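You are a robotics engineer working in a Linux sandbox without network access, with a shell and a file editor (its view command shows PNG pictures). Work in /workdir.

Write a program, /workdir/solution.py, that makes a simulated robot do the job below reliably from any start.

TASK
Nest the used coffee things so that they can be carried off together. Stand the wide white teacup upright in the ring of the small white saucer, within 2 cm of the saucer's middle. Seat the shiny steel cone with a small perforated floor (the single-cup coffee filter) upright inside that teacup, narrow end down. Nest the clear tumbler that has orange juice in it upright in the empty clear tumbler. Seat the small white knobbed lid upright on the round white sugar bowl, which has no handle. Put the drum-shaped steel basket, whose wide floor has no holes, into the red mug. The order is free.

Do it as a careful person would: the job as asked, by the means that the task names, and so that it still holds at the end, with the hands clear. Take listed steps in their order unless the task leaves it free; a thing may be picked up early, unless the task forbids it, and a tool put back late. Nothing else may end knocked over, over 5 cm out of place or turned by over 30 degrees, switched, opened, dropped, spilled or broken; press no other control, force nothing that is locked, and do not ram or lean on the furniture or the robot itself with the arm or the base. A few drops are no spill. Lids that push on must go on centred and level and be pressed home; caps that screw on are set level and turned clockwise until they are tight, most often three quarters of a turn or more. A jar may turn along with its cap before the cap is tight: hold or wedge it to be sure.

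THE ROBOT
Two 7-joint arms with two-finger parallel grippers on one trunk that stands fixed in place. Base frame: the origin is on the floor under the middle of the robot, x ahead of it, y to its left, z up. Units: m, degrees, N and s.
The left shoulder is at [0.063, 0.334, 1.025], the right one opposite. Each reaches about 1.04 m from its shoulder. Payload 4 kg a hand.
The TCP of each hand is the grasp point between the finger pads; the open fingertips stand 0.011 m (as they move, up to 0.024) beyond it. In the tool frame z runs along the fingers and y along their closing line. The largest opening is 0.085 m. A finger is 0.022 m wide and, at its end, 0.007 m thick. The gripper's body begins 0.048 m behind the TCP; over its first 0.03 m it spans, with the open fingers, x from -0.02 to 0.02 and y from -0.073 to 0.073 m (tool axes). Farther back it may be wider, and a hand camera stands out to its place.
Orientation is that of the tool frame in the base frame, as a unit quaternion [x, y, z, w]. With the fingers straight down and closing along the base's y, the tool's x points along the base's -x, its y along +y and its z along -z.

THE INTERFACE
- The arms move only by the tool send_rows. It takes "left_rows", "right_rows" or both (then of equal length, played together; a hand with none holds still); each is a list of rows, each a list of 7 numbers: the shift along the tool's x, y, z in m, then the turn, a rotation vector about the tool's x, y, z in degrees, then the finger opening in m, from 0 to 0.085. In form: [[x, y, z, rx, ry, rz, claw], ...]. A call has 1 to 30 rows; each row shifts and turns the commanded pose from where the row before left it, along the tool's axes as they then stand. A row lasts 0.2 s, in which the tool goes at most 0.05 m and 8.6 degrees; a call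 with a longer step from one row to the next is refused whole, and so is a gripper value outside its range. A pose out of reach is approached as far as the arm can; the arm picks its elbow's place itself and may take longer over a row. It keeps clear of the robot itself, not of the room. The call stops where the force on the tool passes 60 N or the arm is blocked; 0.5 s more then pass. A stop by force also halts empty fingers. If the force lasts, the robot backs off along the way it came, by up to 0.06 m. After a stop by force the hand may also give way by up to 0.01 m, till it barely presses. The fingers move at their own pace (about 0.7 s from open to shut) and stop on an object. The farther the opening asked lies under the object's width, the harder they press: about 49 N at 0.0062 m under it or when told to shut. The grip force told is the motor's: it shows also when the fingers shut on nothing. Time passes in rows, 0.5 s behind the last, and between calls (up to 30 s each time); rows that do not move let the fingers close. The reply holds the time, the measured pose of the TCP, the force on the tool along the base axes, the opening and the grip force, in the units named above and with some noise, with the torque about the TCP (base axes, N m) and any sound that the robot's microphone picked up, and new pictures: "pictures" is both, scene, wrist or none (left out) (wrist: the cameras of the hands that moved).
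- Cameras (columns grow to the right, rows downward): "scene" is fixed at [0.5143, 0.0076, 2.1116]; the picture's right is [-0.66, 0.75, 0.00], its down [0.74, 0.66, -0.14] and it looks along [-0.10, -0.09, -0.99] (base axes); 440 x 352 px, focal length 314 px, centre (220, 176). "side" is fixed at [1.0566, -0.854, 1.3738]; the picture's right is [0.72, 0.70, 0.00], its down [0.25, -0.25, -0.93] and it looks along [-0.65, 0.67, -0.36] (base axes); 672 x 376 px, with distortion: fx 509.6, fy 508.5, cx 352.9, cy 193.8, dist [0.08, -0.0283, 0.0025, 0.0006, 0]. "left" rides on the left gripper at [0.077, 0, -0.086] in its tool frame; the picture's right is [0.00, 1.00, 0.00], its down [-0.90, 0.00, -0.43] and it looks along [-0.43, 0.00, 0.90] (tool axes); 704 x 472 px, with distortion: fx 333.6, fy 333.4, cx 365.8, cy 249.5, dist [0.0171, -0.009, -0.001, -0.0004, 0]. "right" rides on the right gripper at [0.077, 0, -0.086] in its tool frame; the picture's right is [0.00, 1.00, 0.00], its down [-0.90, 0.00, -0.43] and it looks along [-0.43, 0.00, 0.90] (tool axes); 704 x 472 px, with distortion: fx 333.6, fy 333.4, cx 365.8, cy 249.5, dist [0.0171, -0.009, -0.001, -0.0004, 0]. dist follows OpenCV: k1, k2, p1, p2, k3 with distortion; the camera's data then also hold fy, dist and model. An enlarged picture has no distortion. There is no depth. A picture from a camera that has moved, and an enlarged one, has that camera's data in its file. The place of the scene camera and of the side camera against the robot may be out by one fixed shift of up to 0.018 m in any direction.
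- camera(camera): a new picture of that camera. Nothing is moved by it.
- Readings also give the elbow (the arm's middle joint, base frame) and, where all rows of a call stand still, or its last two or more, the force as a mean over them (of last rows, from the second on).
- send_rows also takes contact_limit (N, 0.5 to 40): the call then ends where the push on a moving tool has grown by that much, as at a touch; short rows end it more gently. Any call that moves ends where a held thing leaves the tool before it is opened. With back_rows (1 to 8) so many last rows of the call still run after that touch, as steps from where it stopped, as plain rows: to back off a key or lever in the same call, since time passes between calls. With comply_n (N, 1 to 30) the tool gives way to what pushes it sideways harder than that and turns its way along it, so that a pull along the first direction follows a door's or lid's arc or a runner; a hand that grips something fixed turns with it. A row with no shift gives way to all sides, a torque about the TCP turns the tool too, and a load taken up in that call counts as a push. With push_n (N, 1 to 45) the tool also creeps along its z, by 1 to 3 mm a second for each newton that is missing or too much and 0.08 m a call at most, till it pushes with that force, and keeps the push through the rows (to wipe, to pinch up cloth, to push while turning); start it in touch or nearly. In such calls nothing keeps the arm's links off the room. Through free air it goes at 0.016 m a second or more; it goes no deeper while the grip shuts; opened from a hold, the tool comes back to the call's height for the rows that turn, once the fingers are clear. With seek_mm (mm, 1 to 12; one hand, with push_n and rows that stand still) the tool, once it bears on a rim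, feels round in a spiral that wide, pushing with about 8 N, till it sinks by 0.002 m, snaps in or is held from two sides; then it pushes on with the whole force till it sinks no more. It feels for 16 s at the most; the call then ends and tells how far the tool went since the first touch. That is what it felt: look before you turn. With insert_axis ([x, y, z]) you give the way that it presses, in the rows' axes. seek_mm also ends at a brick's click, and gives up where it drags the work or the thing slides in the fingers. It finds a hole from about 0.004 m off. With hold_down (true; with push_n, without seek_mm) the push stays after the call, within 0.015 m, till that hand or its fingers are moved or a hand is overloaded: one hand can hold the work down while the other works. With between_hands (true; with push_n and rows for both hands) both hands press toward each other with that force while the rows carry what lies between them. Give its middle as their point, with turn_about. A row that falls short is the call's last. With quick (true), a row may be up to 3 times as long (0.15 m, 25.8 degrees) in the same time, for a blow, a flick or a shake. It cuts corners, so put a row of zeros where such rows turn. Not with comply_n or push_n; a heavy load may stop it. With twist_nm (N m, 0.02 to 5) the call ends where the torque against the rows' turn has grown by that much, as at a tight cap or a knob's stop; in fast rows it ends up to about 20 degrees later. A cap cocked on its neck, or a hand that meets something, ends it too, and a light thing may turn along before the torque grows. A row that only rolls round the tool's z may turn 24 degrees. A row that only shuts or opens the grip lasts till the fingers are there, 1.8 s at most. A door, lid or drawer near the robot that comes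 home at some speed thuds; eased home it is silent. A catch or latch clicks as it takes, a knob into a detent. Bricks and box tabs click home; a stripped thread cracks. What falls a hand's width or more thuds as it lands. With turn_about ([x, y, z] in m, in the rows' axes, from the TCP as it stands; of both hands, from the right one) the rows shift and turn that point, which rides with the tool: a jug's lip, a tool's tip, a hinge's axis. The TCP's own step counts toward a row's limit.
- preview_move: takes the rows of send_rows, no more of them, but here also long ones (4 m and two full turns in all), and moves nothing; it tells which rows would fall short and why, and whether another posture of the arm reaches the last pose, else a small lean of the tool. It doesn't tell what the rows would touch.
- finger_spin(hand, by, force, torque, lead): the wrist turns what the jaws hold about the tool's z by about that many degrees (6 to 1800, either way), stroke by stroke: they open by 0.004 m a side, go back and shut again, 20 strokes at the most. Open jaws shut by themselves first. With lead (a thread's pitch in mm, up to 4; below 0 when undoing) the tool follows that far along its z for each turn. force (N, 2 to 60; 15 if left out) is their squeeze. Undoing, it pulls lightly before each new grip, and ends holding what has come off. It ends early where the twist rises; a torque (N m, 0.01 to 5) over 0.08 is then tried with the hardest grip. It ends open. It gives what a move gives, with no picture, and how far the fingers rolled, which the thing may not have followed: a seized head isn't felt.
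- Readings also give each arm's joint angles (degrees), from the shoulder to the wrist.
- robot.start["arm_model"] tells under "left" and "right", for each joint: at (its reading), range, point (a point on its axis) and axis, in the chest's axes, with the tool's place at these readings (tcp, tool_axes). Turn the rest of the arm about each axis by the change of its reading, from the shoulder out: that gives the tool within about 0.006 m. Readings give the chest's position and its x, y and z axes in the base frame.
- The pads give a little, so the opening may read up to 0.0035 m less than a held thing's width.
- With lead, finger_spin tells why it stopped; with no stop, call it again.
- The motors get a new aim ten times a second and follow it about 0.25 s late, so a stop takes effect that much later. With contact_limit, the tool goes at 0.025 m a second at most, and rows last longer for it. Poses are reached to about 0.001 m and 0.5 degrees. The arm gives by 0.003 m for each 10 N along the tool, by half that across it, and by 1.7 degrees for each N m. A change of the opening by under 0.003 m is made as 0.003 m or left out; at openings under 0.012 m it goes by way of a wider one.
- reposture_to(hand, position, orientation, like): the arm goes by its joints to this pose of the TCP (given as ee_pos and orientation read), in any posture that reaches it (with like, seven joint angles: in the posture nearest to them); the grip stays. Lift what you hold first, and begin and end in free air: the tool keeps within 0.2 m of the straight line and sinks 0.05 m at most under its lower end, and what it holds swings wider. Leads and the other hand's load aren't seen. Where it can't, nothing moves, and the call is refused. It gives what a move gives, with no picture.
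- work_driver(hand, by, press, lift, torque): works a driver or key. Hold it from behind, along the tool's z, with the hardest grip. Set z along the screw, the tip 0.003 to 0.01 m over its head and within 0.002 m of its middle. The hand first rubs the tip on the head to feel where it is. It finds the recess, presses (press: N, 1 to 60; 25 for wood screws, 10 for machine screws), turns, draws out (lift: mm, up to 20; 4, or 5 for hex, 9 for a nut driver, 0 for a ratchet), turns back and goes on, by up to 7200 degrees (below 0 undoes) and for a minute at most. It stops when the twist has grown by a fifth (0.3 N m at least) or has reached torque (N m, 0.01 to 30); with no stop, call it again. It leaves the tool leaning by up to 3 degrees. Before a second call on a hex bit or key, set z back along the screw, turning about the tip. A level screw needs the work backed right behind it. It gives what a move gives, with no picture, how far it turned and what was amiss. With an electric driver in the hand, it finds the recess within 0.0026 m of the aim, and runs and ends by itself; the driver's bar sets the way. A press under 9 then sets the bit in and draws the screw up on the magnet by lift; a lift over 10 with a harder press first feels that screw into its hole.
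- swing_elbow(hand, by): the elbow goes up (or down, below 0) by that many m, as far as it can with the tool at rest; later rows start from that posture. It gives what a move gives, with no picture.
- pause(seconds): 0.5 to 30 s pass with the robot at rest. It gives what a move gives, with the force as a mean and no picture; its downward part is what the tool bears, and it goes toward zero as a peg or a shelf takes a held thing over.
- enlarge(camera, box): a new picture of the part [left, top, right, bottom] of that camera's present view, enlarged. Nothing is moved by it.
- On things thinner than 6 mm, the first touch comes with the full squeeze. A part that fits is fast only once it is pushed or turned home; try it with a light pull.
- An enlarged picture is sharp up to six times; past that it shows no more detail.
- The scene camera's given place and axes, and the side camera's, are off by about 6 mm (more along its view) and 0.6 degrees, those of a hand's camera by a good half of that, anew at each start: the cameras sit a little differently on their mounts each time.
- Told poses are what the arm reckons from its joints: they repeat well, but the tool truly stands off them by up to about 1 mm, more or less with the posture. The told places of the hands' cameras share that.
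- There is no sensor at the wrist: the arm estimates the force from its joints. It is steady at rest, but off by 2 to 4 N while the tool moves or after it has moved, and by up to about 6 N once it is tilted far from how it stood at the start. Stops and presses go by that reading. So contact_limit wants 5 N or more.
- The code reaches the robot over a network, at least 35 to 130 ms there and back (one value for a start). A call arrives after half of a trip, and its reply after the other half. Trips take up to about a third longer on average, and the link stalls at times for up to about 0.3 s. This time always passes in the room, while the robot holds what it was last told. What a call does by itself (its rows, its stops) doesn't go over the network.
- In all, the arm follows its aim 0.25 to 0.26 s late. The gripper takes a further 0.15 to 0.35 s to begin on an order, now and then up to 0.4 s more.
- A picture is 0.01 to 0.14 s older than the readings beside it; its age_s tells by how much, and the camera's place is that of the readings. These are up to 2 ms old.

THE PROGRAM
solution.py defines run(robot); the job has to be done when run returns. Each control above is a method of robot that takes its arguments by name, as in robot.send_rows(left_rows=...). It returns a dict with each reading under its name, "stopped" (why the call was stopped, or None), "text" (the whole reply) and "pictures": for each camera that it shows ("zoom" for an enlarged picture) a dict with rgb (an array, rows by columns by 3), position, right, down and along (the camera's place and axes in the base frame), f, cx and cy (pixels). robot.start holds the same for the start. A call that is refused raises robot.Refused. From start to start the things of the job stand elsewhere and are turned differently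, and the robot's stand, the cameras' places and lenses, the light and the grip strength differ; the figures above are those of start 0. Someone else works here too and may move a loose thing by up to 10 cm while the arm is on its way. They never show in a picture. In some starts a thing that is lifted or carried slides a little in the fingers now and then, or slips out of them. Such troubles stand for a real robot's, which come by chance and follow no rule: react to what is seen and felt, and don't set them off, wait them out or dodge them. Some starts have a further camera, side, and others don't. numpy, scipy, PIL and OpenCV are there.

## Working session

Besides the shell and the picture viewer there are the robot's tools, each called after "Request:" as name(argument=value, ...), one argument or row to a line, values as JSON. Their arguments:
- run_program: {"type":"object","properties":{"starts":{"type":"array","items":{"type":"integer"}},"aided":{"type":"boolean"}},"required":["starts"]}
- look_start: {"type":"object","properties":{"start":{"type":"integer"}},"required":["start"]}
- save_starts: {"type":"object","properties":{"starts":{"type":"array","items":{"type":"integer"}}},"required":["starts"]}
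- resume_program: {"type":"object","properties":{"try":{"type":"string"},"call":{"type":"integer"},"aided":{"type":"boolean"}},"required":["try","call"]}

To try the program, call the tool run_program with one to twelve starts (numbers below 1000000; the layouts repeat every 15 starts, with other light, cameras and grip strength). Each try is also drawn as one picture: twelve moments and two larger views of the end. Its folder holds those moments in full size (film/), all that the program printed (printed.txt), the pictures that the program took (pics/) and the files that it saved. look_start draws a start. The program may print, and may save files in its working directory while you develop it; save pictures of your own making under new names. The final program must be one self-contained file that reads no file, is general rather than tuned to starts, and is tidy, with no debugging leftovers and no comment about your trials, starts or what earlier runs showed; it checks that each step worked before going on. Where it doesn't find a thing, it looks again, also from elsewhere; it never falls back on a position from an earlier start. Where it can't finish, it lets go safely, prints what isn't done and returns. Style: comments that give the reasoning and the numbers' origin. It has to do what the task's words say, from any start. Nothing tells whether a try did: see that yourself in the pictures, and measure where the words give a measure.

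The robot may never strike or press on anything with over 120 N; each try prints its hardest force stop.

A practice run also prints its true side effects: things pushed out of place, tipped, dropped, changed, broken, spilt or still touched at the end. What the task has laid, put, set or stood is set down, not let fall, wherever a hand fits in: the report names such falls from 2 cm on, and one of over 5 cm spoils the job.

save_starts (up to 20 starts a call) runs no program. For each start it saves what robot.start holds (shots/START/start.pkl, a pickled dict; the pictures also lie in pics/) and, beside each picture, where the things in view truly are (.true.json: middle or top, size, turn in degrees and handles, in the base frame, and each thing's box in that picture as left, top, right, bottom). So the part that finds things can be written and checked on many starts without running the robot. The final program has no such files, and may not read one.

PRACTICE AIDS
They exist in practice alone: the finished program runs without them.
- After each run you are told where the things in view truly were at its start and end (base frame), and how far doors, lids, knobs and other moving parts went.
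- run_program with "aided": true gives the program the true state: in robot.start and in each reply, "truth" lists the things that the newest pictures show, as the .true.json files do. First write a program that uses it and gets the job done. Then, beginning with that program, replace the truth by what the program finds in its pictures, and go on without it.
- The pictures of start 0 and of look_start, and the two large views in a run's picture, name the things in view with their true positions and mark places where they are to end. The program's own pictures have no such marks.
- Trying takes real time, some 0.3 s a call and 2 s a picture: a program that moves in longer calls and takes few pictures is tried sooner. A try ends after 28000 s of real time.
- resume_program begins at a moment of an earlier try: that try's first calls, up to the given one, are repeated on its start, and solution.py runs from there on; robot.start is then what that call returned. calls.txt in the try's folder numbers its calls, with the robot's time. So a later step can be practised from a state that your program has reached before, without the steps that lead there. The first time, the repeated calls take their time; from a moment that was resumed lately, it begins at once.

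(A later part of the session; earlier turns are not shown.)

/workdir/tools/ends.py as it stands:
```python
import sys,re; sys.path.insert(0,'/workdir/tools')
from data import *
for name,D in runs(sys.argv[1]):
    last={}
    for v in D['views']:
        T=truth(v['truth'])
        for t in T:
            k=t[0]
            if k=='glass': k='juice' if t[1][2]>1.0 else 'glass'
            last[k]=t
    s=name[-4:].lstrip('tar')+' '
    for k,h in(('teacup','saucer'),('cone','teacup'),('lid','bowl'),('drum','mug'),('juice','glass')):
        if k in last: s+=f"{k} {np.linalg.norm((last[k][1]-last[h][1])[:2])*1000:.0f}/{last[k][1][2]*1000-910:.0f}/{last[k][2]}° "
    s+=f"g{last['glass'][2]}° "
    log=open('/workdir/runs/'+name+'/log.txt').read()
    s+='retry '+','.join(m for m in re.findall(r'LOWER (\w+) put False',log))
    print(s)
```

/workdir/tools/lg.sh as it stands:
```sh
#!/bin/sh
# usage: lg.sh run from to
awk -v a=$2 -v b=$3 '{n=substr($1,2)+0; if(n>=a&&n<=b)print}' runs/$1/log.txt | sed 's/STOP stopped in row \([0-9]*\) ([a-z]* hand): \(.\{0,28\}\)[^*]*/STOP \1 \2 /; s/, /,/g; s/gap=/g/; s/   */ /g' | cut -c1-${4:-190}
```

Request:
run_program(
  starts=[62,63,64,65,66,67,68,69,70,71,72,73],
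  aided=true,
)

```text
start 62: the program ran to its end; ended at 298 s after 190 calls; force stops 0; side effects: none; picture: runs/021_start62/film.png
truly, at the start (base frame, m): teacup middle [0.375, 0.248, 0.941], turned -90.0 degrees; saucer middle [0.522, 0.191, 0.92], turned 0.0 degrees; single filter basket middle [0.388, 0.072, 0.923], turned -169.0 degrees; teacup top [0.375, 0.26, 0.917], turned -90.0 degrees; sugar bowl lid middle [0.41, -0.07, 0.928], turned -90.0 degrees; sugar bowl middle [0.547, -0.008, 0.942], turned -71.0 degrees; tumbler middle [0.477, -0.186, 0.956], turned 99.0 degrees; tumbler middle [0.457, -0.319, 0.956], turned -105.0 degrees; blind filter basket middle [0.57, -0.25, 0.922], turned -90.0 degrees; mug middle [0.493, -0.491, 0.957], turned -54.0 degrees
truly, at the end (base frame, m): teacup middle [0.524, 0.18, 0.947], turned -89.0 degrees; saucer middle [0.522, 0.191, 0.92], turned 0.0 degrees; single filter basket middle [0.524, 0.191, 0.936], turned 161.0 degrees; teacup top [0.524, 0.192, 0.923], turned -89.0 degrees; sugar bowl lid middle [0.547, -0.008, 0.986], turned -75.0 degrees; sugar bowl middle [0.547, -0.008, 0.942], turned -71.0 degrees; tumbler middle [0.456, -0.32, 1.03], turned 84.0 degrees; tumbler middle [0.456, -0.32, 0.956], turned -105.0 degrees; blind filter basket middle [0.484, -0.479, 0.935], turned -97.0 degrees; mug middle [0.493, -0.491, 0.957], turned -54.0 degrees; grinder brush middle [0.627, 0.651, 0.92], turned -88.0 degrees; sponge middle [0.645, -0.67, 0.926]; teaspoon middle [0.645, 0.47, 0.917], turned -87.0 degrees; steel milk jug middle [0.71, -0.54, 0.965], turned 110.0 degrees
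truly, parts that move: power button slides from 0 (shut) to 2 (open) mm: -0 at the start, -0 to -0 on the way, -0 at the end; one-cup button slides from 0 (shut) to 2 (open) mm: -0 at the start, -0 to -0 on the way, -0 at the end; grind size dial turns from 0 (shut) to 120 (open) degrees: 60 at the start, 60 to 60 on the way, 60 at the end; two-cup button slides from 0 (shut) to 2 (open) mm: -0 at the start, -0 to -0 on the way, -0 at the end; hot water button slides from 0 (shut) to 2 (open) mm: -0 at the start, -0 to -0 on the way, -0 at the end; kitchen scale tare button slides from 0 (shut) to 2 (open) mm: -0 at the start, -0 to -0 on the way, -0 at the end; steam knob turns from 0 (shut) to 90 (open) degrees: 0 at the start, 0 to 0 on the way, 0 at the end; top drawer slides from 0 (shut) to 475 (open) mm: 0 at the start, 0 to 0 on the way, 0 at the end
Setback: the cone filter is not where it was.

start 63: the program ran to its end; ended at 271 s after 175 calls; force stops 0; side effects: none; picture: runs/021_start63/film.png
truly, at the start (base frame, m): teacup middle [0.549, 0.385, 0.941], turned -90.0 degrees; saucer middle [0.572, 0.196, 0.92], turned -179.0 degrees; single filter basket middle [0.436, 0.122, 0.923], turned 163.0 degrees; teacup top [0.549, 0.397, 0.917], turned -90.0 degrees; sugar bowl lid middle [0.441, 0.01, 0.928], turned -55.0 degrees; sugar bowl middle [0.584, 0.03, 0.942], turned -126.0 degrees; tumbler middle [0.433, -0.182, 0.956], turned -66.0 degrees; tumbler middle [0.578, -0.377, 0.956], turned -139.0 degrees; blind filter basket middle [0.587, -0.176, 0.922], turned 151.0 degrees; mug middle [0.445, -0.437, 0.957], turned 103.0 degrees
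truly, at the end (base frame, m): teacup middle [0.572, 0.183, 0.947], turned -89.0 degrees; saucer middle [0.572, 0.196, 0.92], turned -179.0 degrees; single filter basket middle [0.571, 0.194, 0.936], turned 164.0 degrees; teacup top [0.572, 0.195, 0.923], turned -89.0 degrees; sugar bowl lid middle [0.584, 0.03, 0.986], turned -55.0 degrees; sugar bowl middle [0.584, 0.03, 0.942], turned -126.0 degrees; tumbler middle [0.578, -0.377, 1.03], turned -80.0 degrees; tumbler middle [0.577, -0.377, 0.956], turned -138.0 degrees; blind filter basket middle [0.452, -0.455, 0.935], turned 137.0 degrees; mug middle [0.445, -0.437, 0.957], turned 103.0 degrees; sponge middle [0.695, -0.62, 0.926]; teaspoon middle [0.695, 0.52, 0.917], turned -87.0 degrees; grinder brush middle [0.677, 0.701, 0.92], turned -88.0 degrees
truly, parts that move: grind size dial turns from 0 (shut) to 120 (open) degrees: 60 at the start, 60 to 60 on the way, 60 at the end; steam knob turns from 0 (shut) to 90 (open) degrees: 0 at the start, 0 to 0 on the way, 0 at the end; kitchen scale tare button slides from 0 (shut) to 2 (open) mm: -0 at the start, -0 to -0 on the way, -0 at the end; steam wand turns from 0 (shut) to 38 (open) degrees: -0 at the start, -0 to -0 on the way, -0 at the end

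start 64: the program ran to its end; ended at 279 s after 186 calls; force stops 0; side effects: none; picture: runs/021_start64/film.png
truly, at the start (base frame, m): teacup middle [0.447, 0.538, 0.941], turned -90.0 degrees; saucer middle [0.669, 0.279, 0.92], turned -89.0 degrees; single filter basket middle [0.449, 0.158, 0.923], turned 78.0 degrees; teacup top [0.447, 0.55, 0.917], turned -90.0 degrees; sugar bowl lid middle [0.478, 0.044, 0.928], turned -144.0 degrees; sugar bowl middle [0.6, 0.03, 0.942], turned -90.0 degrees; tumbler middle [0.446, -0.113, 0.956], turned 73.0 degrees; tumbler middle [0.481, -0.452, 0.956], turned -17.0 degrees; blind filter basket middle [0.603, -0.088, 0.922], turned 113.0 degrees; mug middle [0.595, -0.29, 0.957], turned -155.0 degrees
truly, at the end (base frame, m): teacup middle [0.665, 0.268, 0.947], turned -104.0 degrees; saucer middle [0.669, 0.279, 0.92], turned -89.0 degrees; single filter basket middle [0.669, 0.28, 0.936], turned 78.0 degrees; teacup top [0.668, 0.279, 0.923], turned -104.0 degrees; sugar bowl lid middle [0.6, 0.03, 0.986], turned -143.0 degrees; sugar bowl middle [0.6, 0.03, 0.942], turned -90.0 degrees; tumbler middle [0.48, -0.452, 1.03], turned 58.0 degrees; tumbler middle [0.48, -0.452, 0.956], turned -17.0 degrees; blind filter basket middle [0.611, -0.282, 0.965], turned 160.0 degrees; mug middle [0.595, -0.29, 0.957], turned -155.0 degrees; sponge middle [0.695, -0.57, 0.926]; teaspoon middle [0.695, 0.57, 0.917], turned -87.0 degrees
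truly, parts that move: one-cup button slides from 0 (shut) to 2 (open) mm: -0 at the start, -0 to -0 on the way, -0 at the end; power button slides from 0 (shut) to 2 (open) mm: -0 at the start, -0 to -0 on the way, -0 at the end; two-cup button slides from 0 (shut) to 2 (open) mm: -0 at the start, -0 to -0 on the way, -0 at the end; hot water button slides from 0 (shut) to 2 (open) mm: -0 at the start, -0 to -0 on the way, -0 at the end; grind size dial turns from 0 (shut) to 120 (open) degrees: 60 at the start, 60 to 60 on the way, 60 at the end; kitchen scale tare button slides from 0 (shut) to 2 (open) mm: -0 at the start, -0 to -0 on the way, -0 at the end; steam knob turns from 0 (shut) to 90 (open) degrees: 0 at the start, 0 to 0 on the way, 0 at the end; steam wand turns from 0 (shut) to 38 (open) degrees: -0 at the start, -0 to -0 on the way, -0 at the end
Setback: the lid is not where it was.

start 65: the program ran to its end; ended at 269 s after 175 calls; force stops 0; side effects: none; picture: runs/021_start65/film.png
truly, at the start (base frame, m): teacup middle [0.444, 0.386, 0.941], turned -90.0 degrees; saucer middle [0.578, 0.157, 0.92], turned 5.0 degrees; single filter basket middle [0.432, 0.061, 0.923], turned -26.0 degrees; teacup top [0.444, 0.398, 0.917], turned -90.0 degrees; sugar bowl lid middle [0.46, -0.07, 0.928], turned -90.0 degrees; sugar bowl middle [0.584, -0.018, 0.942], turned -33.0 degrees; tumbler middle [0.519, -0.17, 0.956], turned 5.0 degrees; tumbler middle [0.477, -0.492, 0.956], turned 140.0 degrees; blind filter basket middle [0.626, -0.219, 0.922], turned -3.0 degrees; mug middle [0.55, -0.366, 0.957], turned 9.0 degrees
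truly, at the end (base frame, m): teacup middle [0.577, 0.146, 0.947], turned -104.0 degrees; saucer middle [0.578, 0.157, 0.92], turned 5.0 degrees; single filter basket middle [0.581, 0.158, 0.936], turned -24.0 degrees; teacup top [0.58, 0.158, 0.923], turned -104.0 degrees; sugar bowl lid middle [0.585, -0.018, 0.986], turned -75.0 degrees; sugar bowl middle [0.584, -0.018, 0.942], turned -33.0 degrees; tumbler middle [0.477, -0.492, 1.03], turned -10.0 degrees; tumbler middle [0.477, -0.492, 0.956], turned 140.0 degrees; blind filter basket middle [0.535, -0.37, 0.935], turned -1.0 degrees; mug middle [0.549, -0.366, 0.957], turned 10.0 degrees; grinder brush middle [0.677, 0.651, 0.92], turned -88.0 degrees; sponge middle [0.695, -0.67, 0.926]
truly, parts that move: power button slides from 0 (shut) to 2 (open) mm: -0 at the start, -0 to -0 on the way, -0 at the end; one-cup button slides from 0 (shut) to 2 (open) mm: -0 at the start, -0 to -0 on the way, -0 at the end; two-cup button slides from 0 (shut) to 2 (open) mm: -0 at the start, -0 to -0 on the way, -0 at the end; grind size dial turns from 0 (shut) to 120 (open) degrees: 60 at the start, 60 to 60 on the way, 60 at the end; hot water button slides from 0 (shut) to 2 (open) mm: -0 at the start, -0 to -0 on the way, -0 at the end; kitchen scale tare button slides from 0 (shut) to 2 (open) mm: -0 at the start, -0 to -0 on the way, -0 at the end; steam knob turns from 0 (shut) to 90 (open) degrees: 0 at the start, 0 to 0 on the way, 0 at the end; top drawer slides from 0 (shut) to 475 (open) mm: 0 at the start, 0 to 0 on the way, 0 at the end

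start 66: the program ran to its end; ended at 278 s after 173 calls; force stops 0; side effects: none; picture: runs/021_start66/film.png
truly, at the start (base frame, m): teacup middle [0.428, 0.287, 0.941], turned -90.0 degrees; saucer middle [0.58, 0.18, 0.92], turned -90.0 degrees; single filter basket middle [0.449, 0.059, 0.923], turned -79.0 degrees; teacup top [0.428, 0.299, 0.917], turned -90.0 degrees; sugar bowl lid middle [0.423, -0.077, 0.928], turned -170.0 degrees; sugar bowl middle [0.58, -0.04, 0.942], turned 5.0 degrees; tumbler middle [0.489, -0.219, 0.956], turned -173.0 degrees; tumbler middle [0.453, -0.47, 0.956], turned -74.0 degrees; blind filter basket middle [0.622, -0.158, 0.922], turned 95.0 degrees; mug middle [0.566, -0.619, 0.957], turned 71.0 degrees
truly, at the end (base frame, m): teacup middle [0.581, 0.17, 0.947], turned -89.0 degrees; saucer middle [0.58, 0.18, 0.92], turned -90.0 degrees; single filter basket middle [0.581, 0.181, 0.936], turned -78.0 degrees; teacup top [0.581, 0.182, 0.923], turned -89.0 degrees; sugar bowl lid middle [0.58, -0.04, 0.986], turned -170.0 degrees; sugar bowl middle [0.58, -0.04, 0.942], turned 5.0 degrees; tumbler middle [0.452, -0.47, 1.031], turned 172.0 degrees; tumbler middle [0.452, -0.47, 0.956], turned -74.0 degrees; blind filter basket middle [0.56, -0.636, 0.965], turned 111.0 degrees; mug middle [0.566, -0.619, 0.957], turned 71.0 degrees; grinder brush middle [0.677, 0.651, 0.92], turned -88.0 degrees; sponge middle [0.695, -0.67, 0.926]
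truly, parts that move: power button slides from 0 (shut) to 2 (open) mm: -0 at the start, -0 to -0 on the way, -0 at the end; one-cup button slides from 0 (shut) to 2 (open) mm: -0 at the start, -0 to -0 on the way, -0 at the end; two-cup button slides from 0 (shut) to 2 (open) mm: -0 at the start, -0 to -0 on the way, -0 at the end; grind size dial turns from 0 (shut) to 120 (open) degrees: 60 at the start, 60 to 60 on the way, 60 at the end; hot water button slides from 0 (shut) to 2 (open) mm: -0 at the start, -0 to -0 on the way, -0 at the end; kitchen scale tare button slides from 0 (shut) to 2 (open) mm: -0 at the start, -0 to -0 on the way, -0 at the end; steam knob turns from 0 (shut) to 90 (open) degrees: 0 at the start, 0 to 0 on the way, 0 at the end; steam wand turns from 0 (shut) to 38 (open) degrees: -0 at the start, -0 to -0 on the way, -0 at the end

start 67: the program ran to its end; ended at 283 s after 176 calls; force stops 0; side effects: none; picture: runs/021_start67/film.png
truly, at the start (base frame, m): teacup middle [0.455, 0.646, 0.941], turned -90.0 degrees; saucer middle [0.654, 0.388, 0.92], turned -172.0 degrees; single filter basket middle [0.602, 0.144, 0.923], turned -81.0 degrees; teacup top [0.455, 0.658, 0.917], turned -90.0 degrees; sugar bowl lid middle [0.436, 0.049, 0.928], turned -126.0 degrees; sugar bowl middle [0.567, 0.027, 0.942], turned 15.0 degrees; tumbler middle [0.46, -0.112, 0.956], turned -144.0 degrees; tumbler middle [0.437, -0.244, 0.956], turned -14.0 degrees; blind filter basket middle [0.609, -0.098, 0.922], turned 114.0 degrees; mug middle [0.506, -0.371, 0.957], turned -30.0 degrees
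truly, at the end (base frame, m): teacup middle [0.653, 0.382, 0.947], turned -103.0 degrees; saucer middle [0.654, 0.388, 0.92], turned -172.0 degrees; single filter basket middle [0.655, 0.394, 0.936], turned -67.0 degrees; teacup top [0.655, 0.393, 0.923], turned -103.0 degrees; sugar bowl lid middle [0.567, 0.027, 0.986], turned -127.0 degrees; sugar bowl middle [0.567, 0.027, 0.942], turned 15.0 degrees; tumbler middle [0.437, -0.244, 1.03], turned -159.0 degrees; tumbler middle [0.437, -0.244, 0.956], turned -13.0 degrees; blind filter basket middle [0.489, -0.362, 0.965], turned 128.0 degrees; mug middle [0.505, -0.371, 0.957], turned -30.0 degrees; sponge middle [0.695, -0.57, 0.926]; teaspoon middle [0.695, 0.57, 0.917], turned -87.0 degrees
truly, parts that move: one-cup button slides from 0 (shut) to 2 (open) mm: -0 at the start, -0 to -0 on the way, -0 at the end; power button slides from 0 (shut) to 2 (open) mm: -0 at the start, -0 to -0 on the way, -0 at the end; two-cup button slides from 0 (shut) to 2 (open) mm: -0 at the start, -0 to -0 on the way, -0 at the end; hot water button slides from 0 (shut) to 2 (open) mm: -0 at the start, -0 to -0 on the way, -0 at the end; grind size dial turns from 0 (shut) to 120 (open) degrees: 60 at the start, 60 to 60 on the way, 60 at the end; kitchen scale tare button slides from 0 (shut) to 2 (open) mm: -0 at the start, -0 to -0 on the way, -0 at the end; steam knob turns from 0 (shut) to 90 (open) degrees: 0 at the start, 0 to 0 on the way, 0 at the end; top drawer slides from 0 (shut) to 475 (open) mm: 0 at the start, 0 to 0 on the way, 0 at the end

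start 68: the program ran to its end; ended at 326 s after 213 calls; force stops 0; side effects: none; picture: runs/021_start68/film.png
truly, at the start (base frame, m): teacup middle [0.536, 0.519, 0.941], turned -90.0 degrees; saucer middle [0.58, 0.18, 0.92], turned -90.0 degrees; single filter basket middle [0.614, 0.041, 0.923], turned -49.0 degrees; teacup top [0.536, 0.531, 0.917], turned -90.0 degrees; sugar bowl lid middle [0.443, 0.032, 0.928], turned -89.0 degrees; sugar bowl middle [0.594, -0.123, 0.942], turned 4.0 degrees; tumbler middle [0.49, -0.188, 0.956], turned -179.0 degrees; tumbler middle [0.629, -0.404, 0.956], turned -150.0 degrees; blind filter basket middle [0.62, -0.239, 0.922], turned -3.0 degrees; mug middle [0.531, -0.555, 0.957], turned 33.0 degrees
truly, at the end (base frame, m): teacup middle [0.577, 0.169, 0.947], turned -109.0 degrees; saucer middle [0.58, 0.18, 0.92], turned -90.0 degrees; single filter basket middle [0.58, 0.179, 0.936], turned -46.0 degrees; teacup top [0.581, 0.18, 0.923], turned -109.0 degrees; sugar bowl lid middle [0.594, -0.123, 0.986], turned -89.0 degrees; sugar bowl middle [0.594, -0.123, 0.942], turned 4.0 degrees; tumbler middle [0.628, -0.405, 1.03], turned 165.0 degrees; tumbler middle [0.629, -0.404, 0.956], turned -150.0 degrees; blind filter basket middle [0.519, -0.566, 0.935], turned 29.0 degrees; mug middle [0.531, -0.555, 0.957], turned 34.0 degrees; grinder brush middle [0.677, 0.651, 0.92], turned -88.0 degrees; sponge middle [0.695, -0.67, 0.926]
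truly, parts that move: grind size dial turns from 0 (shut) to 120 (open) degrees: 60 at the start, 60 to 60 on the way, 60 at the end; hot water button slides from 0 (shut) to 2 (open) mm: -0 at the start, -0 to -0 on the way, -0 at the end; kitchen scale tare button slides from 0 (shut) to 2 (open) mm: -0 at the start, -0 to -0 on the way, -0 at the end; steam knob turns from 0 (shut) to 90 (open) degrees: 0 at the start, 0 to 0 on the way, 0 at the end; top drawer slides from 0 (shut) to 475 (open) mm: 0 at the start, 0 to 0 on the way, 0 at the end; steam wand turns from 0 (shut) to 38 (open) degrees: -0 at the start, -0 to -0 on the way, -0 at the end
Setback: the teacup is not where it was.
Setback: the tumbler with juice has slid too far in the fingers.
Setback: the tumbler with juice has slid too far in the fingers.

start 69: the program ran to its end; ended at 304 s after 197 calls; force stops 0; side effects: none; picture: runs/021_start69/film.png
truly, at the start (base frame, m): teacup middle [0.631, 0.483, 0.941], turned -90.0 degrees; saucer middle [0.506, 0.295, 0.92], turned 90.0 degrees; single filter basket middle [0.553, 0.086, 0.923], turned 147.0 degrees; teacup top [0.631, 0.495, 0.917], turned -90.0 degrees; sugar bowl lid middle [0.51, -0.02, 0.928], turned -90.0 degrees; sugar bowl middle [0.67, 0.043, 0.942], turned 3.0 degrees; tumbler middle [0.497, -0.129, 0.956], turned 117.0 degrees; tumbler middle [0.524, -0.485, 0.956], turned -161.0 degrees; blind filter basket middle [0.655, -0.145, 0.922], turned 147.0 degrees; mug middle [0.635, -0.333, 0.957], turned 4.0 degrees
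truly, at the end (base frame, m): teacup middle [0.505, 0.284, 0.947], turned -93.0 degrees; saucer middle [0.506, 0.295, 0.92], turned 90.0 degrees; single filter basket middle [0.505, 0.294, 0.936], turned 150.0 degrees; teacup top [0.506, 0.296, 0.923], turned -93.0 degrees; sugar bowl lid middle [0.67, 0.044, 0.986], turned -60.0 degrees; sugar bowl middle [0.67, 0.043, 0.942], turned 3.0 degrees; tumbler middle [0.524, -0.485, 1.03], turned 102.0 degrees; tumbler middle [0.524, -0.485, 0.956], turned -160.0 degrees; blind filter basket middle [0.617, -0.334, 0.964], turned 148.0 degrees; mug middle [0.635, -0.333, 0.957], turned 4.0 degrees
truly, parts that move: power button slides from 0 (shut) to 2 (open) mm: -0 at the start, -0 to -0 on the way, -0 at the end; one-cup button slides from 0 (shut) to 2 (open) mm: -0 at the start, -0 to -0 on the way, -0 at the end; two-cup button slides from 0 (shut) to 2 (open) mm: -0 at the start, -0 to -0 on the way, -0 at the end; hot water button slides from 0 (shut) to 2 (open) mm: -0 at the start, -0 to -0 on the way, -0 at the end; steam knob turns from 0 (shut) to 90 (open) degrees: 0 at the start, 0 to 0 on the way, 0 at the end; kitchen scale tare button slides from 0 (shut) to 2 (open) mm: -0 at the start, -0 to -0 on the way, -0 at the end; steam wand turns from 0 (shut) to 38 (open) degrees: -0 at the start, -0 to -0 on the way, -0 at the end

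start 70: the program ran to its end; ended at 269 s after 174 calls; force stops 0; side effects: none; picture: runs/021_start70/film.png
truly, at the start (base frame, m): teacup middle [0.537, 0.575, 0.941], turned -90.0 degrees; saucer middle [0.487, 0.4, 0.92], turned -42.0 degrees; single filter basket middle [0.574, 0.039, 0.923], turned -158.0 degrees; teacup top [0.537, 0.587, 0.917], turned -90.0 degrees; sugar bowl lid middle [0.513, 0.203, 0.928], turned -21.0 degrees; sugar bowl middle [0.609, -0.072, 0.942], turned -97.0 degrees; tumbler middle [0.466, -0.128, 0.956], turned -75.0 degrees; tumbler middle [0.445, -0.403, 0.956], turned -107.0 degrees; blind filter basket middle [0.611, -0.189, 0.922], turned -51.0 degrees; mug middle [0.585, -0.462, 0.957], turned -36.0 degrees
truly, at the end (base frame, m): teacup middle [0.484, 0.389, 0.947], turned -105.0 degrees; saucer middle [0.487, 0.4, 0.92], turned -42.0 degrees; single filter basket middle [0.488, 0.399, 0.936], turned -144.0 degrees; teacup top [0.488, 0.4, 0.923], turned -105.0 degrees; sugar bowl lid middle [0.61, -0.072, 0.986], turned -15.0 degrees; sugar bowl middle [0.609, -0.072, 0.942], turned -96.0 degrees; tumbler middle [0.445, -0.404, 1.03], turned -90.0 degrees; tumbler middle [0.445, -0.403, 0.956], turned -107.0 degrees; blind filter basket middle [0.572, -0.452, 0.964], turned -3.0 degrees; mug middle [0.585, -0.462, 0.957], turned -36.0 degrees; sponge middle [0.695, -0.62, 0.926]; teaspoon middle [0.695, 0.52, 0.917], turned -87.0 degrees; grinder brush middle [0.677, 0.701, 0.92], turned -88.0 degrees
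truly, parts that move: power button slides from 0 (shut) to 2 (open) mm: -0 at the start, -0 to -0 on the way, -0 at the end; one-cup button slides from 0 (shut) to 2 (open) mm: -0 at the start, -0 to -0 on the way, -0 at the end; two-cup button slides from 0 (shut) to 2 (open) mm: -0 at the start, -0 to -0 on the way, -0 at the end; hot water button slides from 0 (shut) to 2 (open) mm: -0 at the start, -0 to -0 on the way, -0 at the end; grind size dial turns from 0 (shut) to 120 (open) degrees: 60 at the start, 60 to 60 on the way, 60 at the end; grind button slides from 0 (shut) to 2 (open) mm: -0 at the start, -0 to -0 on the way, -0 at the end; kitchen scale tare button slides from 0 (shut) to 2 (open) mm: -0 at the start, -0 to -0 on the way, -0 at the end; steam knob turns from 0 (shut) to 90 (open) degrees: 0 at the start, 0 to 0 on the way, 0 at the end

start 71: the program ran to its end; ended at 280 s after 176 calls; force stops 0; side effects: none; picture: runs/021_start71/film.png
truly, at the start (base frame, m): teacup middle [0.445, 0.489, 0.941], turned -90.0 degrees; saucer middle [0.458, 0.301, 0.92], turned -82.0 degrees; single filter basket middle [0.569, 0.083, 0.923], turned -94.0 degrees; teacup top [0.445, 0.501, 0.917], turned -90.0 degrees; sugar bowl lid middle [0.451, -0.02, 0.928], turned -1.0 degrees; sugar bowl middle [0.455, 0.152, 0.942], turned -4.0 degrees; tumbler middle [0.455, -0.159, 0.956], turned 72.0 degrees; tumbler middle [0.441, -0.421, 0.956], turned -19.0 degrees; blind filter basket middle [0.618, -0.169, 0.922], turned -84.0 degrees; mug middle [0.586, -0.464, 0.957], turned 27.0 degrees
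truly, at the end (base frame, m): teacup middle [0.459, 0.291, 0.947], turned -89.0 degrees; saucer middle [0.458, 0.301, 0.92], turned -82.0 degrees; single filter basket middle [0.46, 0.303, 0.936], turned -94.0 degrees; teacup top [0.459, 0.303, 0.923], turned -89.0 degrees; sugar bowl lid middle [0.455, 0.152, 0.986], turned 0.0 degrees; sugar bowl middle [0.455, 0.152, 0.942], turned -4.0 degrees; tumbler middle [0.441, -0.421, 1.03], turned 57.0 degrees; tumbler middle [0.441, -0.421, 0.956], turned -19.0 degrees; blind filter basket middle [0.573, -0.472, 0.935], turned -103.0 degrees; mug middle [0.586, -0.464, 0.957], turned 27.0 degrees; sponge middle [0.695, -0.62, 0.926]; teaspoon middle [0.695, 0.52, 0.917], turned -87.0 degrees; grinder brush middle [0.677, 0.701, 0.92], turned -88.0 degrees
truly, parts that move: one-cup button slides from 0 (shut) to 2 (open) mm: -0 at the start, -0 to -0 on the way, -0 at the end; two-cup button slides from 0 (shut) to 2 (open) mm: -0 at the start, -0 to -0 on the way, -0 at the end; hot water button slides from 0 (shut) to 2 (open) mm: -0 at the start, -0 to -0 on the way, -0 at the end; grind size dial turns from 0 (shut) to 120 (open) degrees: 60 at the start, 60 to 60 on the way, 60 at the end; kitchen scale tare button slides from 0 (shut) to 2 (open) mm: -0 at the start, -0 to -0 on the way, -0 at the end; steam knob turns from 0 (shut) to 90 (open) degrees: 0 at the start, 0 to 0 on the way, 0 at the end; steam wand turns from 0 (shut) to 38 (open) degrees: -0 at the start, -0 to -0 on the way, -0 at the end; top drawer slides from 0 (shut) to 475 (open) mm: 0 at the start, 0 to 0 on the way, 0 at the end

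start 72: the program ran to its end; ended at 427 s after 300 calls; force stops 0; side effects: none; picture: runs/021_start72/film.png
truly, at the start (base frame, m): teacup middle [0.613, 0.372, 0.941], turned -90.0 degrees; saucer middle [0.737, 0.223, 0.92], turned -91.0 degrees; single filter basket middle [0.502, 0.141, 0.923], turned 131.0 degrees; teacup top [0.613, 0.384, 0.917], turned -90.0 degrees; sugar bowl lid middle [0.559, 0.0, 0.928], turned -111.0 degrees; sugar bowl middle [0.672, 0.018, 0.942], turned -179.0 degrees; tumbler middle [0.52, -0.138, 0.956], turned -127.0 degrees; tumbler middle [0.655, -0.394, 0.956], turned 166.0 degrees; blind filter basket middle [0.673, -0.151, 0.922], turned -80.0 degrees; mug middle [0.494, -0.415, 0.957], turned -173.0 degrees
truly, at the end (base frame, m): teacup middle [0.738, 0.211, 0.947], turned -87.0 degrees; saucer middle [0.737, 0.223, 0.92], turned -91.0 degrees; single filter basket middle [0.739, 0.224, 0.936], turned 130.0 degrees; teacup top [0.738, 0.223, 0.923], turned -87.0 degrees; sugar bowl lid middle [0.673, 0.019, 0.986], turned -79.0 degrees; sugar bowl middle [0.672, 0.018, 0.942], turned -178.0 degrees; tumbler middle [0.654, -0.394, 1.03], turned -142.0 degrees; tumbler middle [0.654, -0.394, 0.956], turned 167.0 degrees; blind filter basket middle [0.515, -0.415, 0.935], turned -95.0 degrees; mug middle [0.495, -0.416, 0.957], turned -174.0 degrees
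truly, parts that move: power button slides from 0 (shut) to 2 (open) mm: -0 at the start, -0 to -0 on the way, -0 at the end; one-cup button slides from 0 (shut) to 2 (open) mm: -0 at the start, -0 to -0 on the way, -0 at the end; two-cup button slides from 0 (shut) to 2 (open) mm: -0 at the start, -0 to -0 on the way, -0 at the end; hot water button slides from 0 (shut) to 2 (open) mm: -0 at the start, -0 to -0 on the way, -0 at the end; grind size dial turns from 0 (shut) to 120 (open) degrees: 60 at the start, 60 to 60 on the way, 60 at the end; steam knob turns from 0 (shut) to 90 (open) degrees: 0 at the start, 0 to 0 on the way, 0 at the end; kitchen scale tare button slides from 0 (shut) to 2 (open) mm: -0 at the start, -0 to -0 on the way, -0 at the end; top drawer slides from 0 (shut) to 475 (open) mm: 0 at the start, 0 to 0 on the way, 0 at the end
Setback: the lid is not where it was.
Setback: the lid is not where it was.

start 73: the program ran to its end; ended at 273 s after 175 calls; force stops 0; side effects: none; picture: runs/021_start73/film.png
truly, at the start (base frame, m): teacup middle [0.492, 0.46, 0.941], turned -90.0 degrees; saucer middle [0.58, 0.28, 0.92], turned -90.0 degrees; single filter basket middle [0.472, -0.011, 0.923], turned 105.0 degrees; teacup top [0.492, 0.472, 0.917], turned -90.0 degrees; sugar bowl lid middle [0.622, -0.07, 0.928], turned -99.0 degrees; sugar bowl middle [0.595, 0.054, 0.942], turned 25.0 degrees; tumbler middle [0.418, -0.131, 0.956], turned -90.0 degrees; tumbler middle [0.452, -0.239, 0.956], turned 83.0 degrees; blind filter basket middle [0.516, -0.137, 0.922], turned -22.0 degrees; mug middle [0.605, -0.39, 0.957], turned -75.0 degrees
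truly, at the end (base frame, m): teacup middle [0.579, 0.269, 0.947], turned -104.0 degrees; saucer middle [0.58, 0.28, 0.92], turned -90.0 degrees; single filter basket middle [0.582, 0.281, 0.936], turned 91.0 degrees; teacup top [0.582, 0.281, 0.923], turned -104.0 degrees; sugar bowl lid middle [0.595, 0.054, 0.986], turned -99.0 degrees; sugar bowl middle [0.595, 0.054, 0.942], turned 25.0 degrees; tumbler middle [0.452, -0.24, 1.03], turned -121.0 degrees; tumbler middle [0.452, -0.239, 0.956], turned 83.0 degrees; blind filter basket middle [0.602, -0.375, 0.935], turned -37.0 degrees; mug middle [0.605, -0.39, 0.957], turned -75.0 degrees; sponge middle [0.695, -0.57, 0.926]; teaspoon middle [0.695, 0.57, 0.917], turned -87.0 degrees
truly, parts that move: one-cup button slides from 0 (shut) to 2 (open) mm: -0 at the start, -0 to -0 on the way, -0 at the end; power button slides from 0 (shut) to 2 (open) mm: -0 at the start, -0 to -0 on the way, -0 at the end; two-cup button slides from 0 (shut) to 2 (open) mm: -0 at the start, -0 to -0 on the way, -0 at the end; hot water button slides from 0 (shut) to 2 (open) mm: -0 at the start, -0 to -0 on the way, -0 at the end; grind size dial turns from 0 (shut) to 120 (open) degrees: 60 at the start, 60 to 60 on the way, 60 at the end; kitchen scale tare button slides from 0 (shut) to 2 (open) mm: -0 at the start, -0 to -0 on the way, -0 at the end; steam knob turns from 0 (shut) to 90 (open) degrees: 0 at the start, 0 to 0 on the way, 0 at the end; steam wand turns from 0 (shut) to 38 (open) degrees: -0 at the start, -0 to -0 on the way, -0 at the end
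```

```bash
cd /workdir; python tools/ends.py 'runs/021_*'; for r in runs/021_*; do echo -n "$r: "; grep -E 'LOWER juice' $r/log.txt | awk '{printf "%s:%s ",$5,$NF}'; grep -c 'bed_in' $r/log.txt; done; echo; grep -nE 'PLAN|PRINT|LOWER' runs/021_start72/log.txt | cut -c1-130
```

```text
62 teacup 2/37/0° cone 1/26/0° lid 0/76/0° drum 3/25/14° juice 0/120/1° g0° retry 
63 teacup 1/37/0° cone 1/26/0° lid 0/76/0° drum 3/25/14° juice 1/120/1° g0° retry 
64 teacup 1/37/0° cone 1/26/0° lid 0/76/0° drum 1/55/1° juice 0/120/0° g0° retry 
65 teacup 2/37/0° cone 1/26/0° lid 1/76/0° drum 4/25/14° juice 0/120/0° g0° retry 
66 teacup 2/37/0° cone 1/26/0° lid 0/76/0° drum 0/55/1° juice 0/121/1° g0° retry 
67 teacup 6/37/0° cone 1/26/0° lid 0/76/0° drum 0/55/3° juice 0/120/1° g0° retry 
68 teacup 1/37/0° cone 2/26/0° lid 0/76/0° drum 3/25/14° juice 1/120/1° g0° retry 
69 teacup 1/37/0° cone 2/26/0° lid 1/76/0° drum 0/54/1° juice 0/120/1° g0° retry 
70 teacup 1/37/0° cone 2/26/0° lid 1/76/0° drum 2/54/9° juice 1/120/1° g0° retry 
71 teacup 2/37/0° cone 1/26/0° lid 0/76/0° drum 3/25/14° juice 0/120/1° g0° retry 
72 teacup 0/37/0° cone 2/26/0° lid 1/76/0° drum 2/25/14° juice 0/120/1° g0° retry cone
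73 teacup 2/37/0° cone 0/26/0° lid 0/76/0° drum 3/25/14° juice 1/120/1° g0° retry 
runs/021_start62: put:5.5] work_in:6.0] work_in:0.2] 0
runs/021_start63: put:0.8] 0
runs/021_start64: put:0.3] 0
runs/021_start65: put:1.1] 0
runs/021_start66: put:0.9] 0
runs/021_start67: put:5.7] work_in:1.0] 0
runs/021_start68: put_back:0.5] put_back:-0.1] put:0.4] 0
runs/021_start69: put:-0.8] 0
runs/021_start70: put:-0.9] 0
runs/021_start71: put:-0.5] 0
runs/021_start72: put:-0.3] 0
runs/021_start73: put:0.2] 0

29:[33 62.6] PLAN teacup left 195 0 1 [195.   0.  -8.]
50:[52 123.2] LOWER teacup put True [0.3, 0.4, -0.7]
58:[59 130.3] PLAN cone left 165 10 1 [165.  10.  -0.]
77:[76 151.7] LOWER cone put False [3.4, 0.9, 9.3]
86:[83 162.9] LOWER cone put True [1.0, 0.0, 3.9]
95:[91 169.7] PLAN lid left 150 10 1 [150.  10.  -0.]
113:[107 189.4] LOWER lid put True [0.8, -0.3, 0.0]
120:[114 196.0] PLAN drum right 195 0 1 [180.   0.  -0.]
140:[132 223.4] LOWER drum put True [-0.2, 0.7, -0.6]
148:[140 230.8] PLAN juice right 195 0 1 [180.   0.  -0.]
166:[156 257.4] LOWER juice put True [0.4, 0.4, -0.3]
191:[184 289.8] PLAN lid left 135 10 1 [150.  10.  -0.]
210:[201 309.9] LOWER lid put True [0.3, 0.4, -1.1]
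216:[207 315.6] PLAN lid left 135 10 1 [150.  10.  -0.]
234:[223 333.5] LOWER lid put True [0.8, 0.2, -0.9]
241:[230 340.4] PLAN lid left 150 10 1 [150.  10.  -0.]
246:[234 343.8] PRINT Setback: the lid is not where it was.
254:[244 355.1] PLAN lid left 135 10 1 [150.  10.  -0.]
259:[248 359.4] PRINT Setback: the lid is not where it was.
```

```bash
cd /workdir; n=$(grep -m1 'PLAN juice' runs/021_start68/log.txt | sed 's/\[\([0-9]*\) .*/\1/'); tools/lg.sh 021_start68 $n $((n+42)) 200 | sed 's/j=\[[^]]*\]//' | grep -v 'confirm<take\|move<take'
```

```text
[139 226.7] fit confirm<inspect mug v[49,50] score 0.96 moved [0.6,-0.1,0.0] tilt 0.0 | err [0.0,-0.6,0.3] true tilt 0
[139 226.7] PLAN juice right 195 0 1 [180. 0. -0.]
[140 229.9] r move<travel n=8 p=[0.4913,-0.1889,1.0671] g0.0848 gf=0.1 F=[-0.9,-0.8,-0.2]  
[145 235.6] r feel<take n=11 p=[0.489,-0.1883,0.9763] g0.0848 gf=0.1 F=[-2.1,1.3,2.1]  
[146 237.9] r fingers<take n=3 p=[0.489,-0.1884,0.9764] g0.0792 gf=41.5 F=[-1.5,1.4,1.1]  
[147 239.3] r move<lift n=4 p=[0.489,-0.1886,0.9964] g0.0796 gf=41.9 F=[-2.0,0.9,-3.2]  
[148 239.3] fit check_load<lift juice v[53] score 0.65 moved [0.6,-0.2,-19.1] tilt 0.3 | err [0.3,-0.7,-0.3] true tilt 0
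[149 239.3] fit check_load<put_back juice v[54] score 0.65 moved [0.7,-0.3,-18.9] tilt 0.3 | err [0.4,-0.8,-0.1] true tilt 0
[150 243.7] r move<lower n=1 p=[0.4895,-0.188,0.9973] g0.0796 gf=42.1 F=[-1.2,0.1,-3.1]  *glass [0.491,-0.188,0.958] tilt 1 foot 0.911
[151 245.0] r feel<lower n=6 p=[0.4896,-0.1882,0.9958] g0.0796 gf=42.4 F=[-1.7,-0.2,-2.6]  STOP 4 the force on the tool change *glass [0.49,-0.188,0.956] tilt 1 foot 0.91
[151 245.0] LOWER juice put_back True [0.2,-0.2,0.5]
[152 246.6] r fingers<let_go n=3 p=[0.4895,-0.1882,0.9959] g0.0851 gf=0.1 F=[-1.6,-0.3,0.6]  *glass [0.491,-0.188,0.956] tilt 0 foot 0.91
[153 248.2] r move<let_go n=5 p=[0.4891,-0.1884,1.0439] g0.0851 gf=0.1 F=[-1.2,-0.1,-0.3]  
[153 248.2] PRINT Setback: the tumbler with juice has slid too far in the fingers.
[153 248.2] PLAN juice right 195 0 1 [180. 0. -0.]
[154 249.2] r move<travel n=1 p=[0.4911,-0.1884,1.0668] g0.0851 gf=0.0 F=[-1.9,0.6,0.7]  
[159 254.1] r feel<take n=11 p=[0.4908,-0.1892,0.9774] g0.0851 gf=0.0 F=[-0.1,-0.2,1.3]  
[160 255.6] r fingers<take n=3 p=[0.4906,-0.189,0.9773] g0.0792 gf=41.4 F=[0.0,-0.1,0.5]  
[161 257.0] r move<lift n=4 p=[0.4908,-0.1896,0.9974] g0.0792 gf=41.7 F=[-1.8,-0.4,-2.8]  *glass [0.491,-0.189,0.961] tilt 0 foot 0.915
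[162 257.0] fit check_load<lift juice v[57] score 0.63 moved [1.1,-0.1,-14.8] tilt 0.3 | err [0.5,-0.2,0.1] true tilt 0
[163 257.0] fit check_load<put_back juice v[58] score 0.64 moved [0.9,-0.0,-15.1] tilt 0.1 | err [0.4,-0.2,-0.1] true tilt 0
[164 261.8] r move<lower n=1 p=[0.4907,-0.1894,0.9973] g0.0792 gf=42.2 F=[-1.8,-0.3,-2.8]  
[165 263.5] r feel<lower n=7 p=[0.4907,-0.1892,0.9923] g0.0792 gf=41.3 F=[-0.8,-0.8,-0.8]  STOP 6 the force on the tool change *glass [0.491,-0.189,0.956] tilt 0 foot 0.91
[165 263.5] LOWER juice put_back True [-0.3,0.4,-0.1]
[166 264.9] r fingers<let_go n=3 p=[0.4907,-0.1892,0.9923] g0.0851 gf=0.0 F=[-0.7,-0.8,2.1]  
[167 266.5] r move<let_go n=5 p=[0.4906,-0.1892,1.0408] g0.0851 gf=0.0 F=[-1.7,0.6,0.7]  
[167 266.5] PRINT Setback: the tumbler with juice has slid too far in the fingers.
[167 266.5] PLAN juice right 195 0 1 [180. 0. -0.]
[168 267.3] r move<travel n=1 p=[0.4905,-0.1898,1.0671] g0.0851 gf=0.0 F=[-2.0,0.3,-0.8]  
[173 272.2] r feel<take n=11 p=[0.4907,-0.1901,0.978] g0.0851 gf=0.0 F=[-1.3,0.7,1.2]  
[174 274.4] r fingers<take n=3 p=[0.4914,-0.1906,0.978] g0.0792 gf=41.3 F=[-1.5,0.3,0.4]  
[175 275.8] r move<lift n=4 p=[0.4911,-0.1908,0.9977] g0.0792 gf=41.7 F=[-0.7,-0.1,-2.6]  *glass [0.492,-0.191,0.976] tilt 0 foot 0.929
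[176 275.8] fit check_load<lift juice v[61] score 0.56 moved [1.4,-1.7,-0.4] tilt 0.8 | err [-0.2,-0.2,0.2] true tilt 0
[177 279.1] r move<lift n=5 p=[0.4904,-0.19,1.0882] g0.0792 gf=41.3 F=[-1.6,-0.3,-3.1]  *glass [0.491,-0.19,1.066] tilt 0 foot 1.02
[178 279.1] fit check_load<lift juice v[62] score 0.52 moved [1.3,-1.6,-0.5] tilt 0.7 | err [-0.1,-0.4,-0.4] true tilt 0
[179 283.3] r move<travel n=8 p=[0.5569,-0.4051,1.0877] g0.0792 gf=41.5 F=[-0.7,0.0,-2.6]  *glass [0.558,-0.405,1.066] tilt 0 foot 1.02
[180 283.3] fit check_load<put juice v[63] score 0.53 moved [0.8,-2.0,0.3] tilt 1.1 | err [-0.7,-0.6,-0.1] true tilt 0
[180 283.3] fit confirm<put glass v[63] score 0.59 moved [-1.0,-0.5,0.0] tilt 0.0 | err [-1.5,-0.7,-0.2] true tilt 0
[181 286.5] r move<travel n=3 p=[0.627,-0.4049,1.0879] g0.0792 gf=41.6 F=[-1.8,0.7,-2.5]  *glass [0.628,-0.405,1.066] tilt 1 foot 1.019
```

```bash
cd /workdir; grep -E 'fit .*(lid|bowl)|search (lid|bowl)|PRINT|END' runs/021_start72/log.txt | sed 's/, /,/g' | cut -c1-150; echo; grep -hE 'fit inspect.* lid' runs/021_*/log.txt runs/015_*/log.txt| awk '{print $8,$14}' | sort -k2 -n | tr '\n' ';'; echo; tools/lg.sh 021_start72 70 86 170 | sed 's/j=\[[^]]*\]//'
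```

```text
[33 62.6] search bowl [0.6725,0.0175,0.9097] None err [0.5,-0.5,0.2]
[33 62.6] search lid [0.5596,-0.0001,0.9097] None err [0.6,-0.1,-0.3]
[93 172.3] fit confirm<take lid v[33] score 0.75 moved [-0.3,-0.8,0.0] tilt 0.0 | err [0.4,-0.9,-0.3] true tilt 0
[95 173.7] fit confirm<take lid v[34] score 0.64 moved [-0.4,0.5,0.0] tilt 0.0 | err [-0.1,-0.4,-0.3] true tilt 0
[100 179.5] fit check_load<lift lid v[35] score 0.66 moved [-0.1,-0.2,0.5] tilt 0.0 | err [-0.1,-0.3,0.6] true tilt 0
[102 181.3] fit check_load<lift lid v[36] score 0.62 moved [-0.4,-0.3,-0.2] tilt 0.1 | err [-0.3,-0.7,-0.0] true tilt 0
[104 182.8] fit check_load<put lid v[37] score 0.61 moved [-0.3,-0.1,-0.1] tilt 0.6 | err [0.5,-0.6,-0.6] true tilt 1
[104 182.8] fit confirm<put bowl v[37] score 0.71 moved [0.0,-0.0,0.0] tilt 0.0 | err [0.5,-0.5,0.2] true tilt 0
[114 196.0] fit inspect<transfer lid v[38,39] score 0.65 moved [1.5,-0.4,-0.8] tilt 0.8 | err [1.0,0.1,-1.1] true tilt 0
[175 277.5] fit inspect<attempt lid v[59,60] score 0.67 moved [0.0,-1.0,3.6] tilt 1.2 | err [-0.5,-0.6,3.3] true tilt 0
[186 293.0] fit confirm<take lid v[65] score 0.51 moved [1.7,-0.7,0.0] tilt 1.2 | err [1.2,-1.3,3.3] true tilt 0
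[188 295.1] fit confirm<take lid v[66] score 0.39 moved [0.8,-0.1,0.0] tilt 1.2 | err [2.1,-1.3,3.3] true tilt 0
[193 300.9] fit check_load<lift lid v[67] score 0.44 moved [-1.1,1.0,-3.9] tilt 1.2 | err [1.2,-0.7,-0.6] true tilt 0
[195 301.9] fit check_load<lift lid v[68] score 0.42 moved [-1.0,1.1,-4.0] tilt 1.3 | err [0.3,-0.6,-1.0] true tilt 0
[198 304.4] fit check_load<put lid v[69] score 0.56 moved [-1.6,0.6,-4.8] tilt 0.8 | err [0.3,-0.4,-1.0] true tilt 2
[198 304.4] fit confirm<put bowl v[69] score 0.62 moved [-0.3,-0.0,0.0] tilt 0.0 | err [0.2,-0.5,0.2] true tilt 0
[207 315.6] fit inspect<transfer lid v[70,71] score 0.69 moved [-0.6,0.0,1.9] tilt 3.5 | err [-0.4,-1.5,1.6] true tilt 0
[209 318.1] fit confirm<take lid v[72] score 0.49 moved [0.8,-0.3,0.0] tilt 3.5 | err [0.4,-1.8,1.6] true tilt 0
[211 319.6] fit confirm<take lid v[73] score 0.38 moved [-0.4,1.0,0.0] tilt 3.5 | err [0.1,-0.8,1.6] true tilt 0
[216 325.6] fit check_load<lift lid v[74] score 0.50 moved [-0.3,-0.1,-1.9] tilt 3.5 | err [0.2,-0.7,-0.6] true tilt 0
[218 326.6] fit check_load<lift lid v[75] score 0.51 moved [-0.4,-0.5,-2.4] tilt 3.5 | err [-0.0,-0.5,-0.5] true tilt 0
[220 328.3] fit check_load<put lid v[76] score 0.57 moved [-0.1,-0.9,-3.0] tilt 0.4 | err [0.5,-1.0,-0.8] true tilt 4
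[220 328.3] fit confirm<put bowl v[76] score 0.61 moved [0.1,0.1,0.0] tilt 0.0 | err [0.3,-0.5,0.2] true tilt 0
[230 340.4] fit inspect<transfer lid v[77,78] score 0.67 moved [-0.4,0.1,3.1] tilt 4.2 | err [-1.1,-1.4,2.7] true tilt 0
[232 342.3] fit confirm<take lid v[79] score 0.43 moved [2.0,-1.2,0.0] tilt 4.2 | err [0.9,-2.6,2.7] true tilt 0
[234 343.8] fit confirm<take lid v[80] score 0.35 moved [0.5,2.1,0.0] tilt 4.2 | err [1.4,-0.5,2.7] true tilt 0
[234 343.8] PRINT Setback: the lid is not where it was.
[240 351.0] search lid NONE [81,82,83]
[244 355.1] fit inspect<locate lid v[84,85] score 0.67 moved [-0.2,0.2,2.1] tilt 3.8 | err [-0.9,-1.3,1.8] true tilt 0
[246 357.9] fit confirm<take lid v[86] score 0.44 moved [0.9,-0.5,0.0] tilt 3.8 | err [0.0,-1.8,1.8] true tilt 0
[248 359.4] fit confirm<take lid v[87] score 0.36 moved [-0.1,0.5,0.0] tilt 3.8 | err [-0.1,-1.2,1.8] true tilt 0
[248 359.4] PRINT Setback: the lid is not where it was.
[272 388.8] search lid NONE [96,97,98]
[276 392.0] fit inspect<locate lid v[99,100] score 0.68 moved [0.8,1.0,0.1] tilt 1.0 | err [0.1,-0.5,-0.3] true tilt 0
[290 411.9] fit inspect<attempt lid v[105,106] score 0.68 moved [0.3,0.3,2.3] tilt 0.2 | err [-0.4,-1.2,2.0] true tilt 0
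[300 427.1] END ['cone','drum','juice','lid','teacup'] 0.9096586165729353

score tilt;score tilt;score tilt;score tilt;score tilt;score tilt;score tilt;score tilt;score tilt;score tilt;score tilt;score tilt;score tilt;score tilt;score tilt;score tilt;score tilt;score tilt;score tilt;score tilt;score tilt;score tilt;score tilt;score tilt;score tilt;score tilt;score tilt;score tilt;score tilt;score tilt;score tilt;score tilt;score tilt;score tilt;score tilt;score tilt;score tilt;score tilt;score tilt;score tilt;score tilt;score tilt;score tilt;score tilt;score tilt;score tilt;score tilt;score tilt;score tilt;score tilt;score tilt;score tilt;score tilt;score tilt;
[70 141.8] fit check_load<lift cone v[26] score 0.48 moved [-1.6,0.7,-0.2] tilt 2.8 | err [-0.4,0.2,-0.6] true tilt 2
[71 144.8] l move<travel n=7 p=[0.6593,0.2439,1.0287] g0.0372 gf=0.1 F=[-0.5,-1.0,0.6]  *cone [0.662,0.243,1.006] tilt 2 foot 0.991
[72 144.8] fit check_load<put cone v[27] score 0.53 moved [-1.2,0.8,0.2] tilt 4.3 | err [0.2,0.3,-0.9] true tilt 2
[72 144.8] fit confirm<put teacup v[27] score 0.62 moved [0.2,-0.0,0.0] tilt 1.4 | err [0.0,-0.4,-0.7] true tilt 0
[73 146.8] l move<travel n=3 p=[0.7347,0.2238,1.0283] g0.0372 gf=0.1 F=[-0.5,-0.1,-1.0]  *cone [0.738,0.222,1.006] tilt 2 foot 0.991
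[74 147.6] l move<lower n=1 p=[0.7321,0.2249,1.0222] g0.0372 gf=0.1 F=[0.0,1.3,0.2]  *cone [0.736,0.223,1.0] tilt 3 foot 0.984
[75 151.7] l feel<lower n=16 p=[0.7336,0.2255,0.9639] g0.0372 gf=0.0 F=[0.2,-0.7,-0.2]  STOP 16 the force on the tool change *teacup [0.738,0.224,0.
[76 151.7] fit check_load<lower cone v[28] score 0.44 moved [0.4,1.3,3.9] tilt 5.6 | err [1.3,-1.0,3.3] true tilt 3
[76 151.7] LOWER cone put False [3.4,0.9,9.3]
[77 153.9] l move<rise n=4 p=[0.7334,0.2242,1.0249] g0.0372 gf=0.0 F=[0.7,-0.5,-1.5]  *teacup [0.739,0.224,0.947] tilt 0 foot 0.916 *cone [0.737,0.2
[78 155.3] l move<travel n=3 p=[0.6593,0.2452,1.0248] g0.0372 gf=0.1 F=[0.1,-0.4,-1.2]  *cone [0.662,0.245,1.002] tilt 1 foot 0.988
[79 155.3] fit check_load<put cone v[29] score 0.51 moved [-1.7,1.5,-1.0] tilt 3.7 | err [-0.2,0.1,-1.9] true tilt 1
[79 155.3] fit confirm<put teacup v[29] score 0.65 moved [0.3,0.5,0.0] tilt 1.4 | err [-0.7,-0.8,-0.7] true tilt 0
[80 156.9] l move<rise n=1 p=[0.6597,0.2448,1.0311] g0.0372 gf=0.1 F=[0.5,0.2,-1.9]  *cone [0.663,0.245,1.008] tilt 1 foot 0.994
[81 158.3] l move<travel n=3 p=[0.7348,0.2244,1.0293] g0.0372 gf=0.1 F=[0.4,0.1,-1.3]  *cone [0.739,0.224,1.007] tilt 2 foot 0.992
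[82 159.1] l move<lower n=1 p=[0.7331,0.2246,1.0222] g0.0372 gf=0.2 F=[-0.3,-0.8,-0.2]  *cone [0.737,0.224,1.0] tilt 3 foot 0.985
[83 162.9] l feel<lower n=16 p=[0.7344,0.2241,0.9635] g0.0372 gf=0.1 F=[-0.1,-0.6,3.7]  *cone [0.739,0.224,0.941] tilt 3 foot 0.926
[83 162.9] LOWER cone put True [1.0,0.0,3.9]
[84 162.9] fit confirm<put teacup v[30] score 0.62 moved [-0.7,-0.0,0.0] tilt 1.4 | err [-1.4,-0.8,-0.7] true tilt 0
[85 164.7] l fingers<let_go n=3 p=[0.7334,0.2237,0.961] g0.0201 gf=0.1 F=[1.0,-0.9,2.0]  *teacup [0.739,0.224,0.948] tilt 2 foot 0.915 *cone [0.739,
[86 165.9] l move<let_go n=3 p=[0.7341,0.2237,0.9814] g0.0201 gf=0.1 F=[0.0,-0.1,-1.0]  *teacup [0.737,0.223,0.947] tilt 0 foot 0.916 *cone [0.739,0
```

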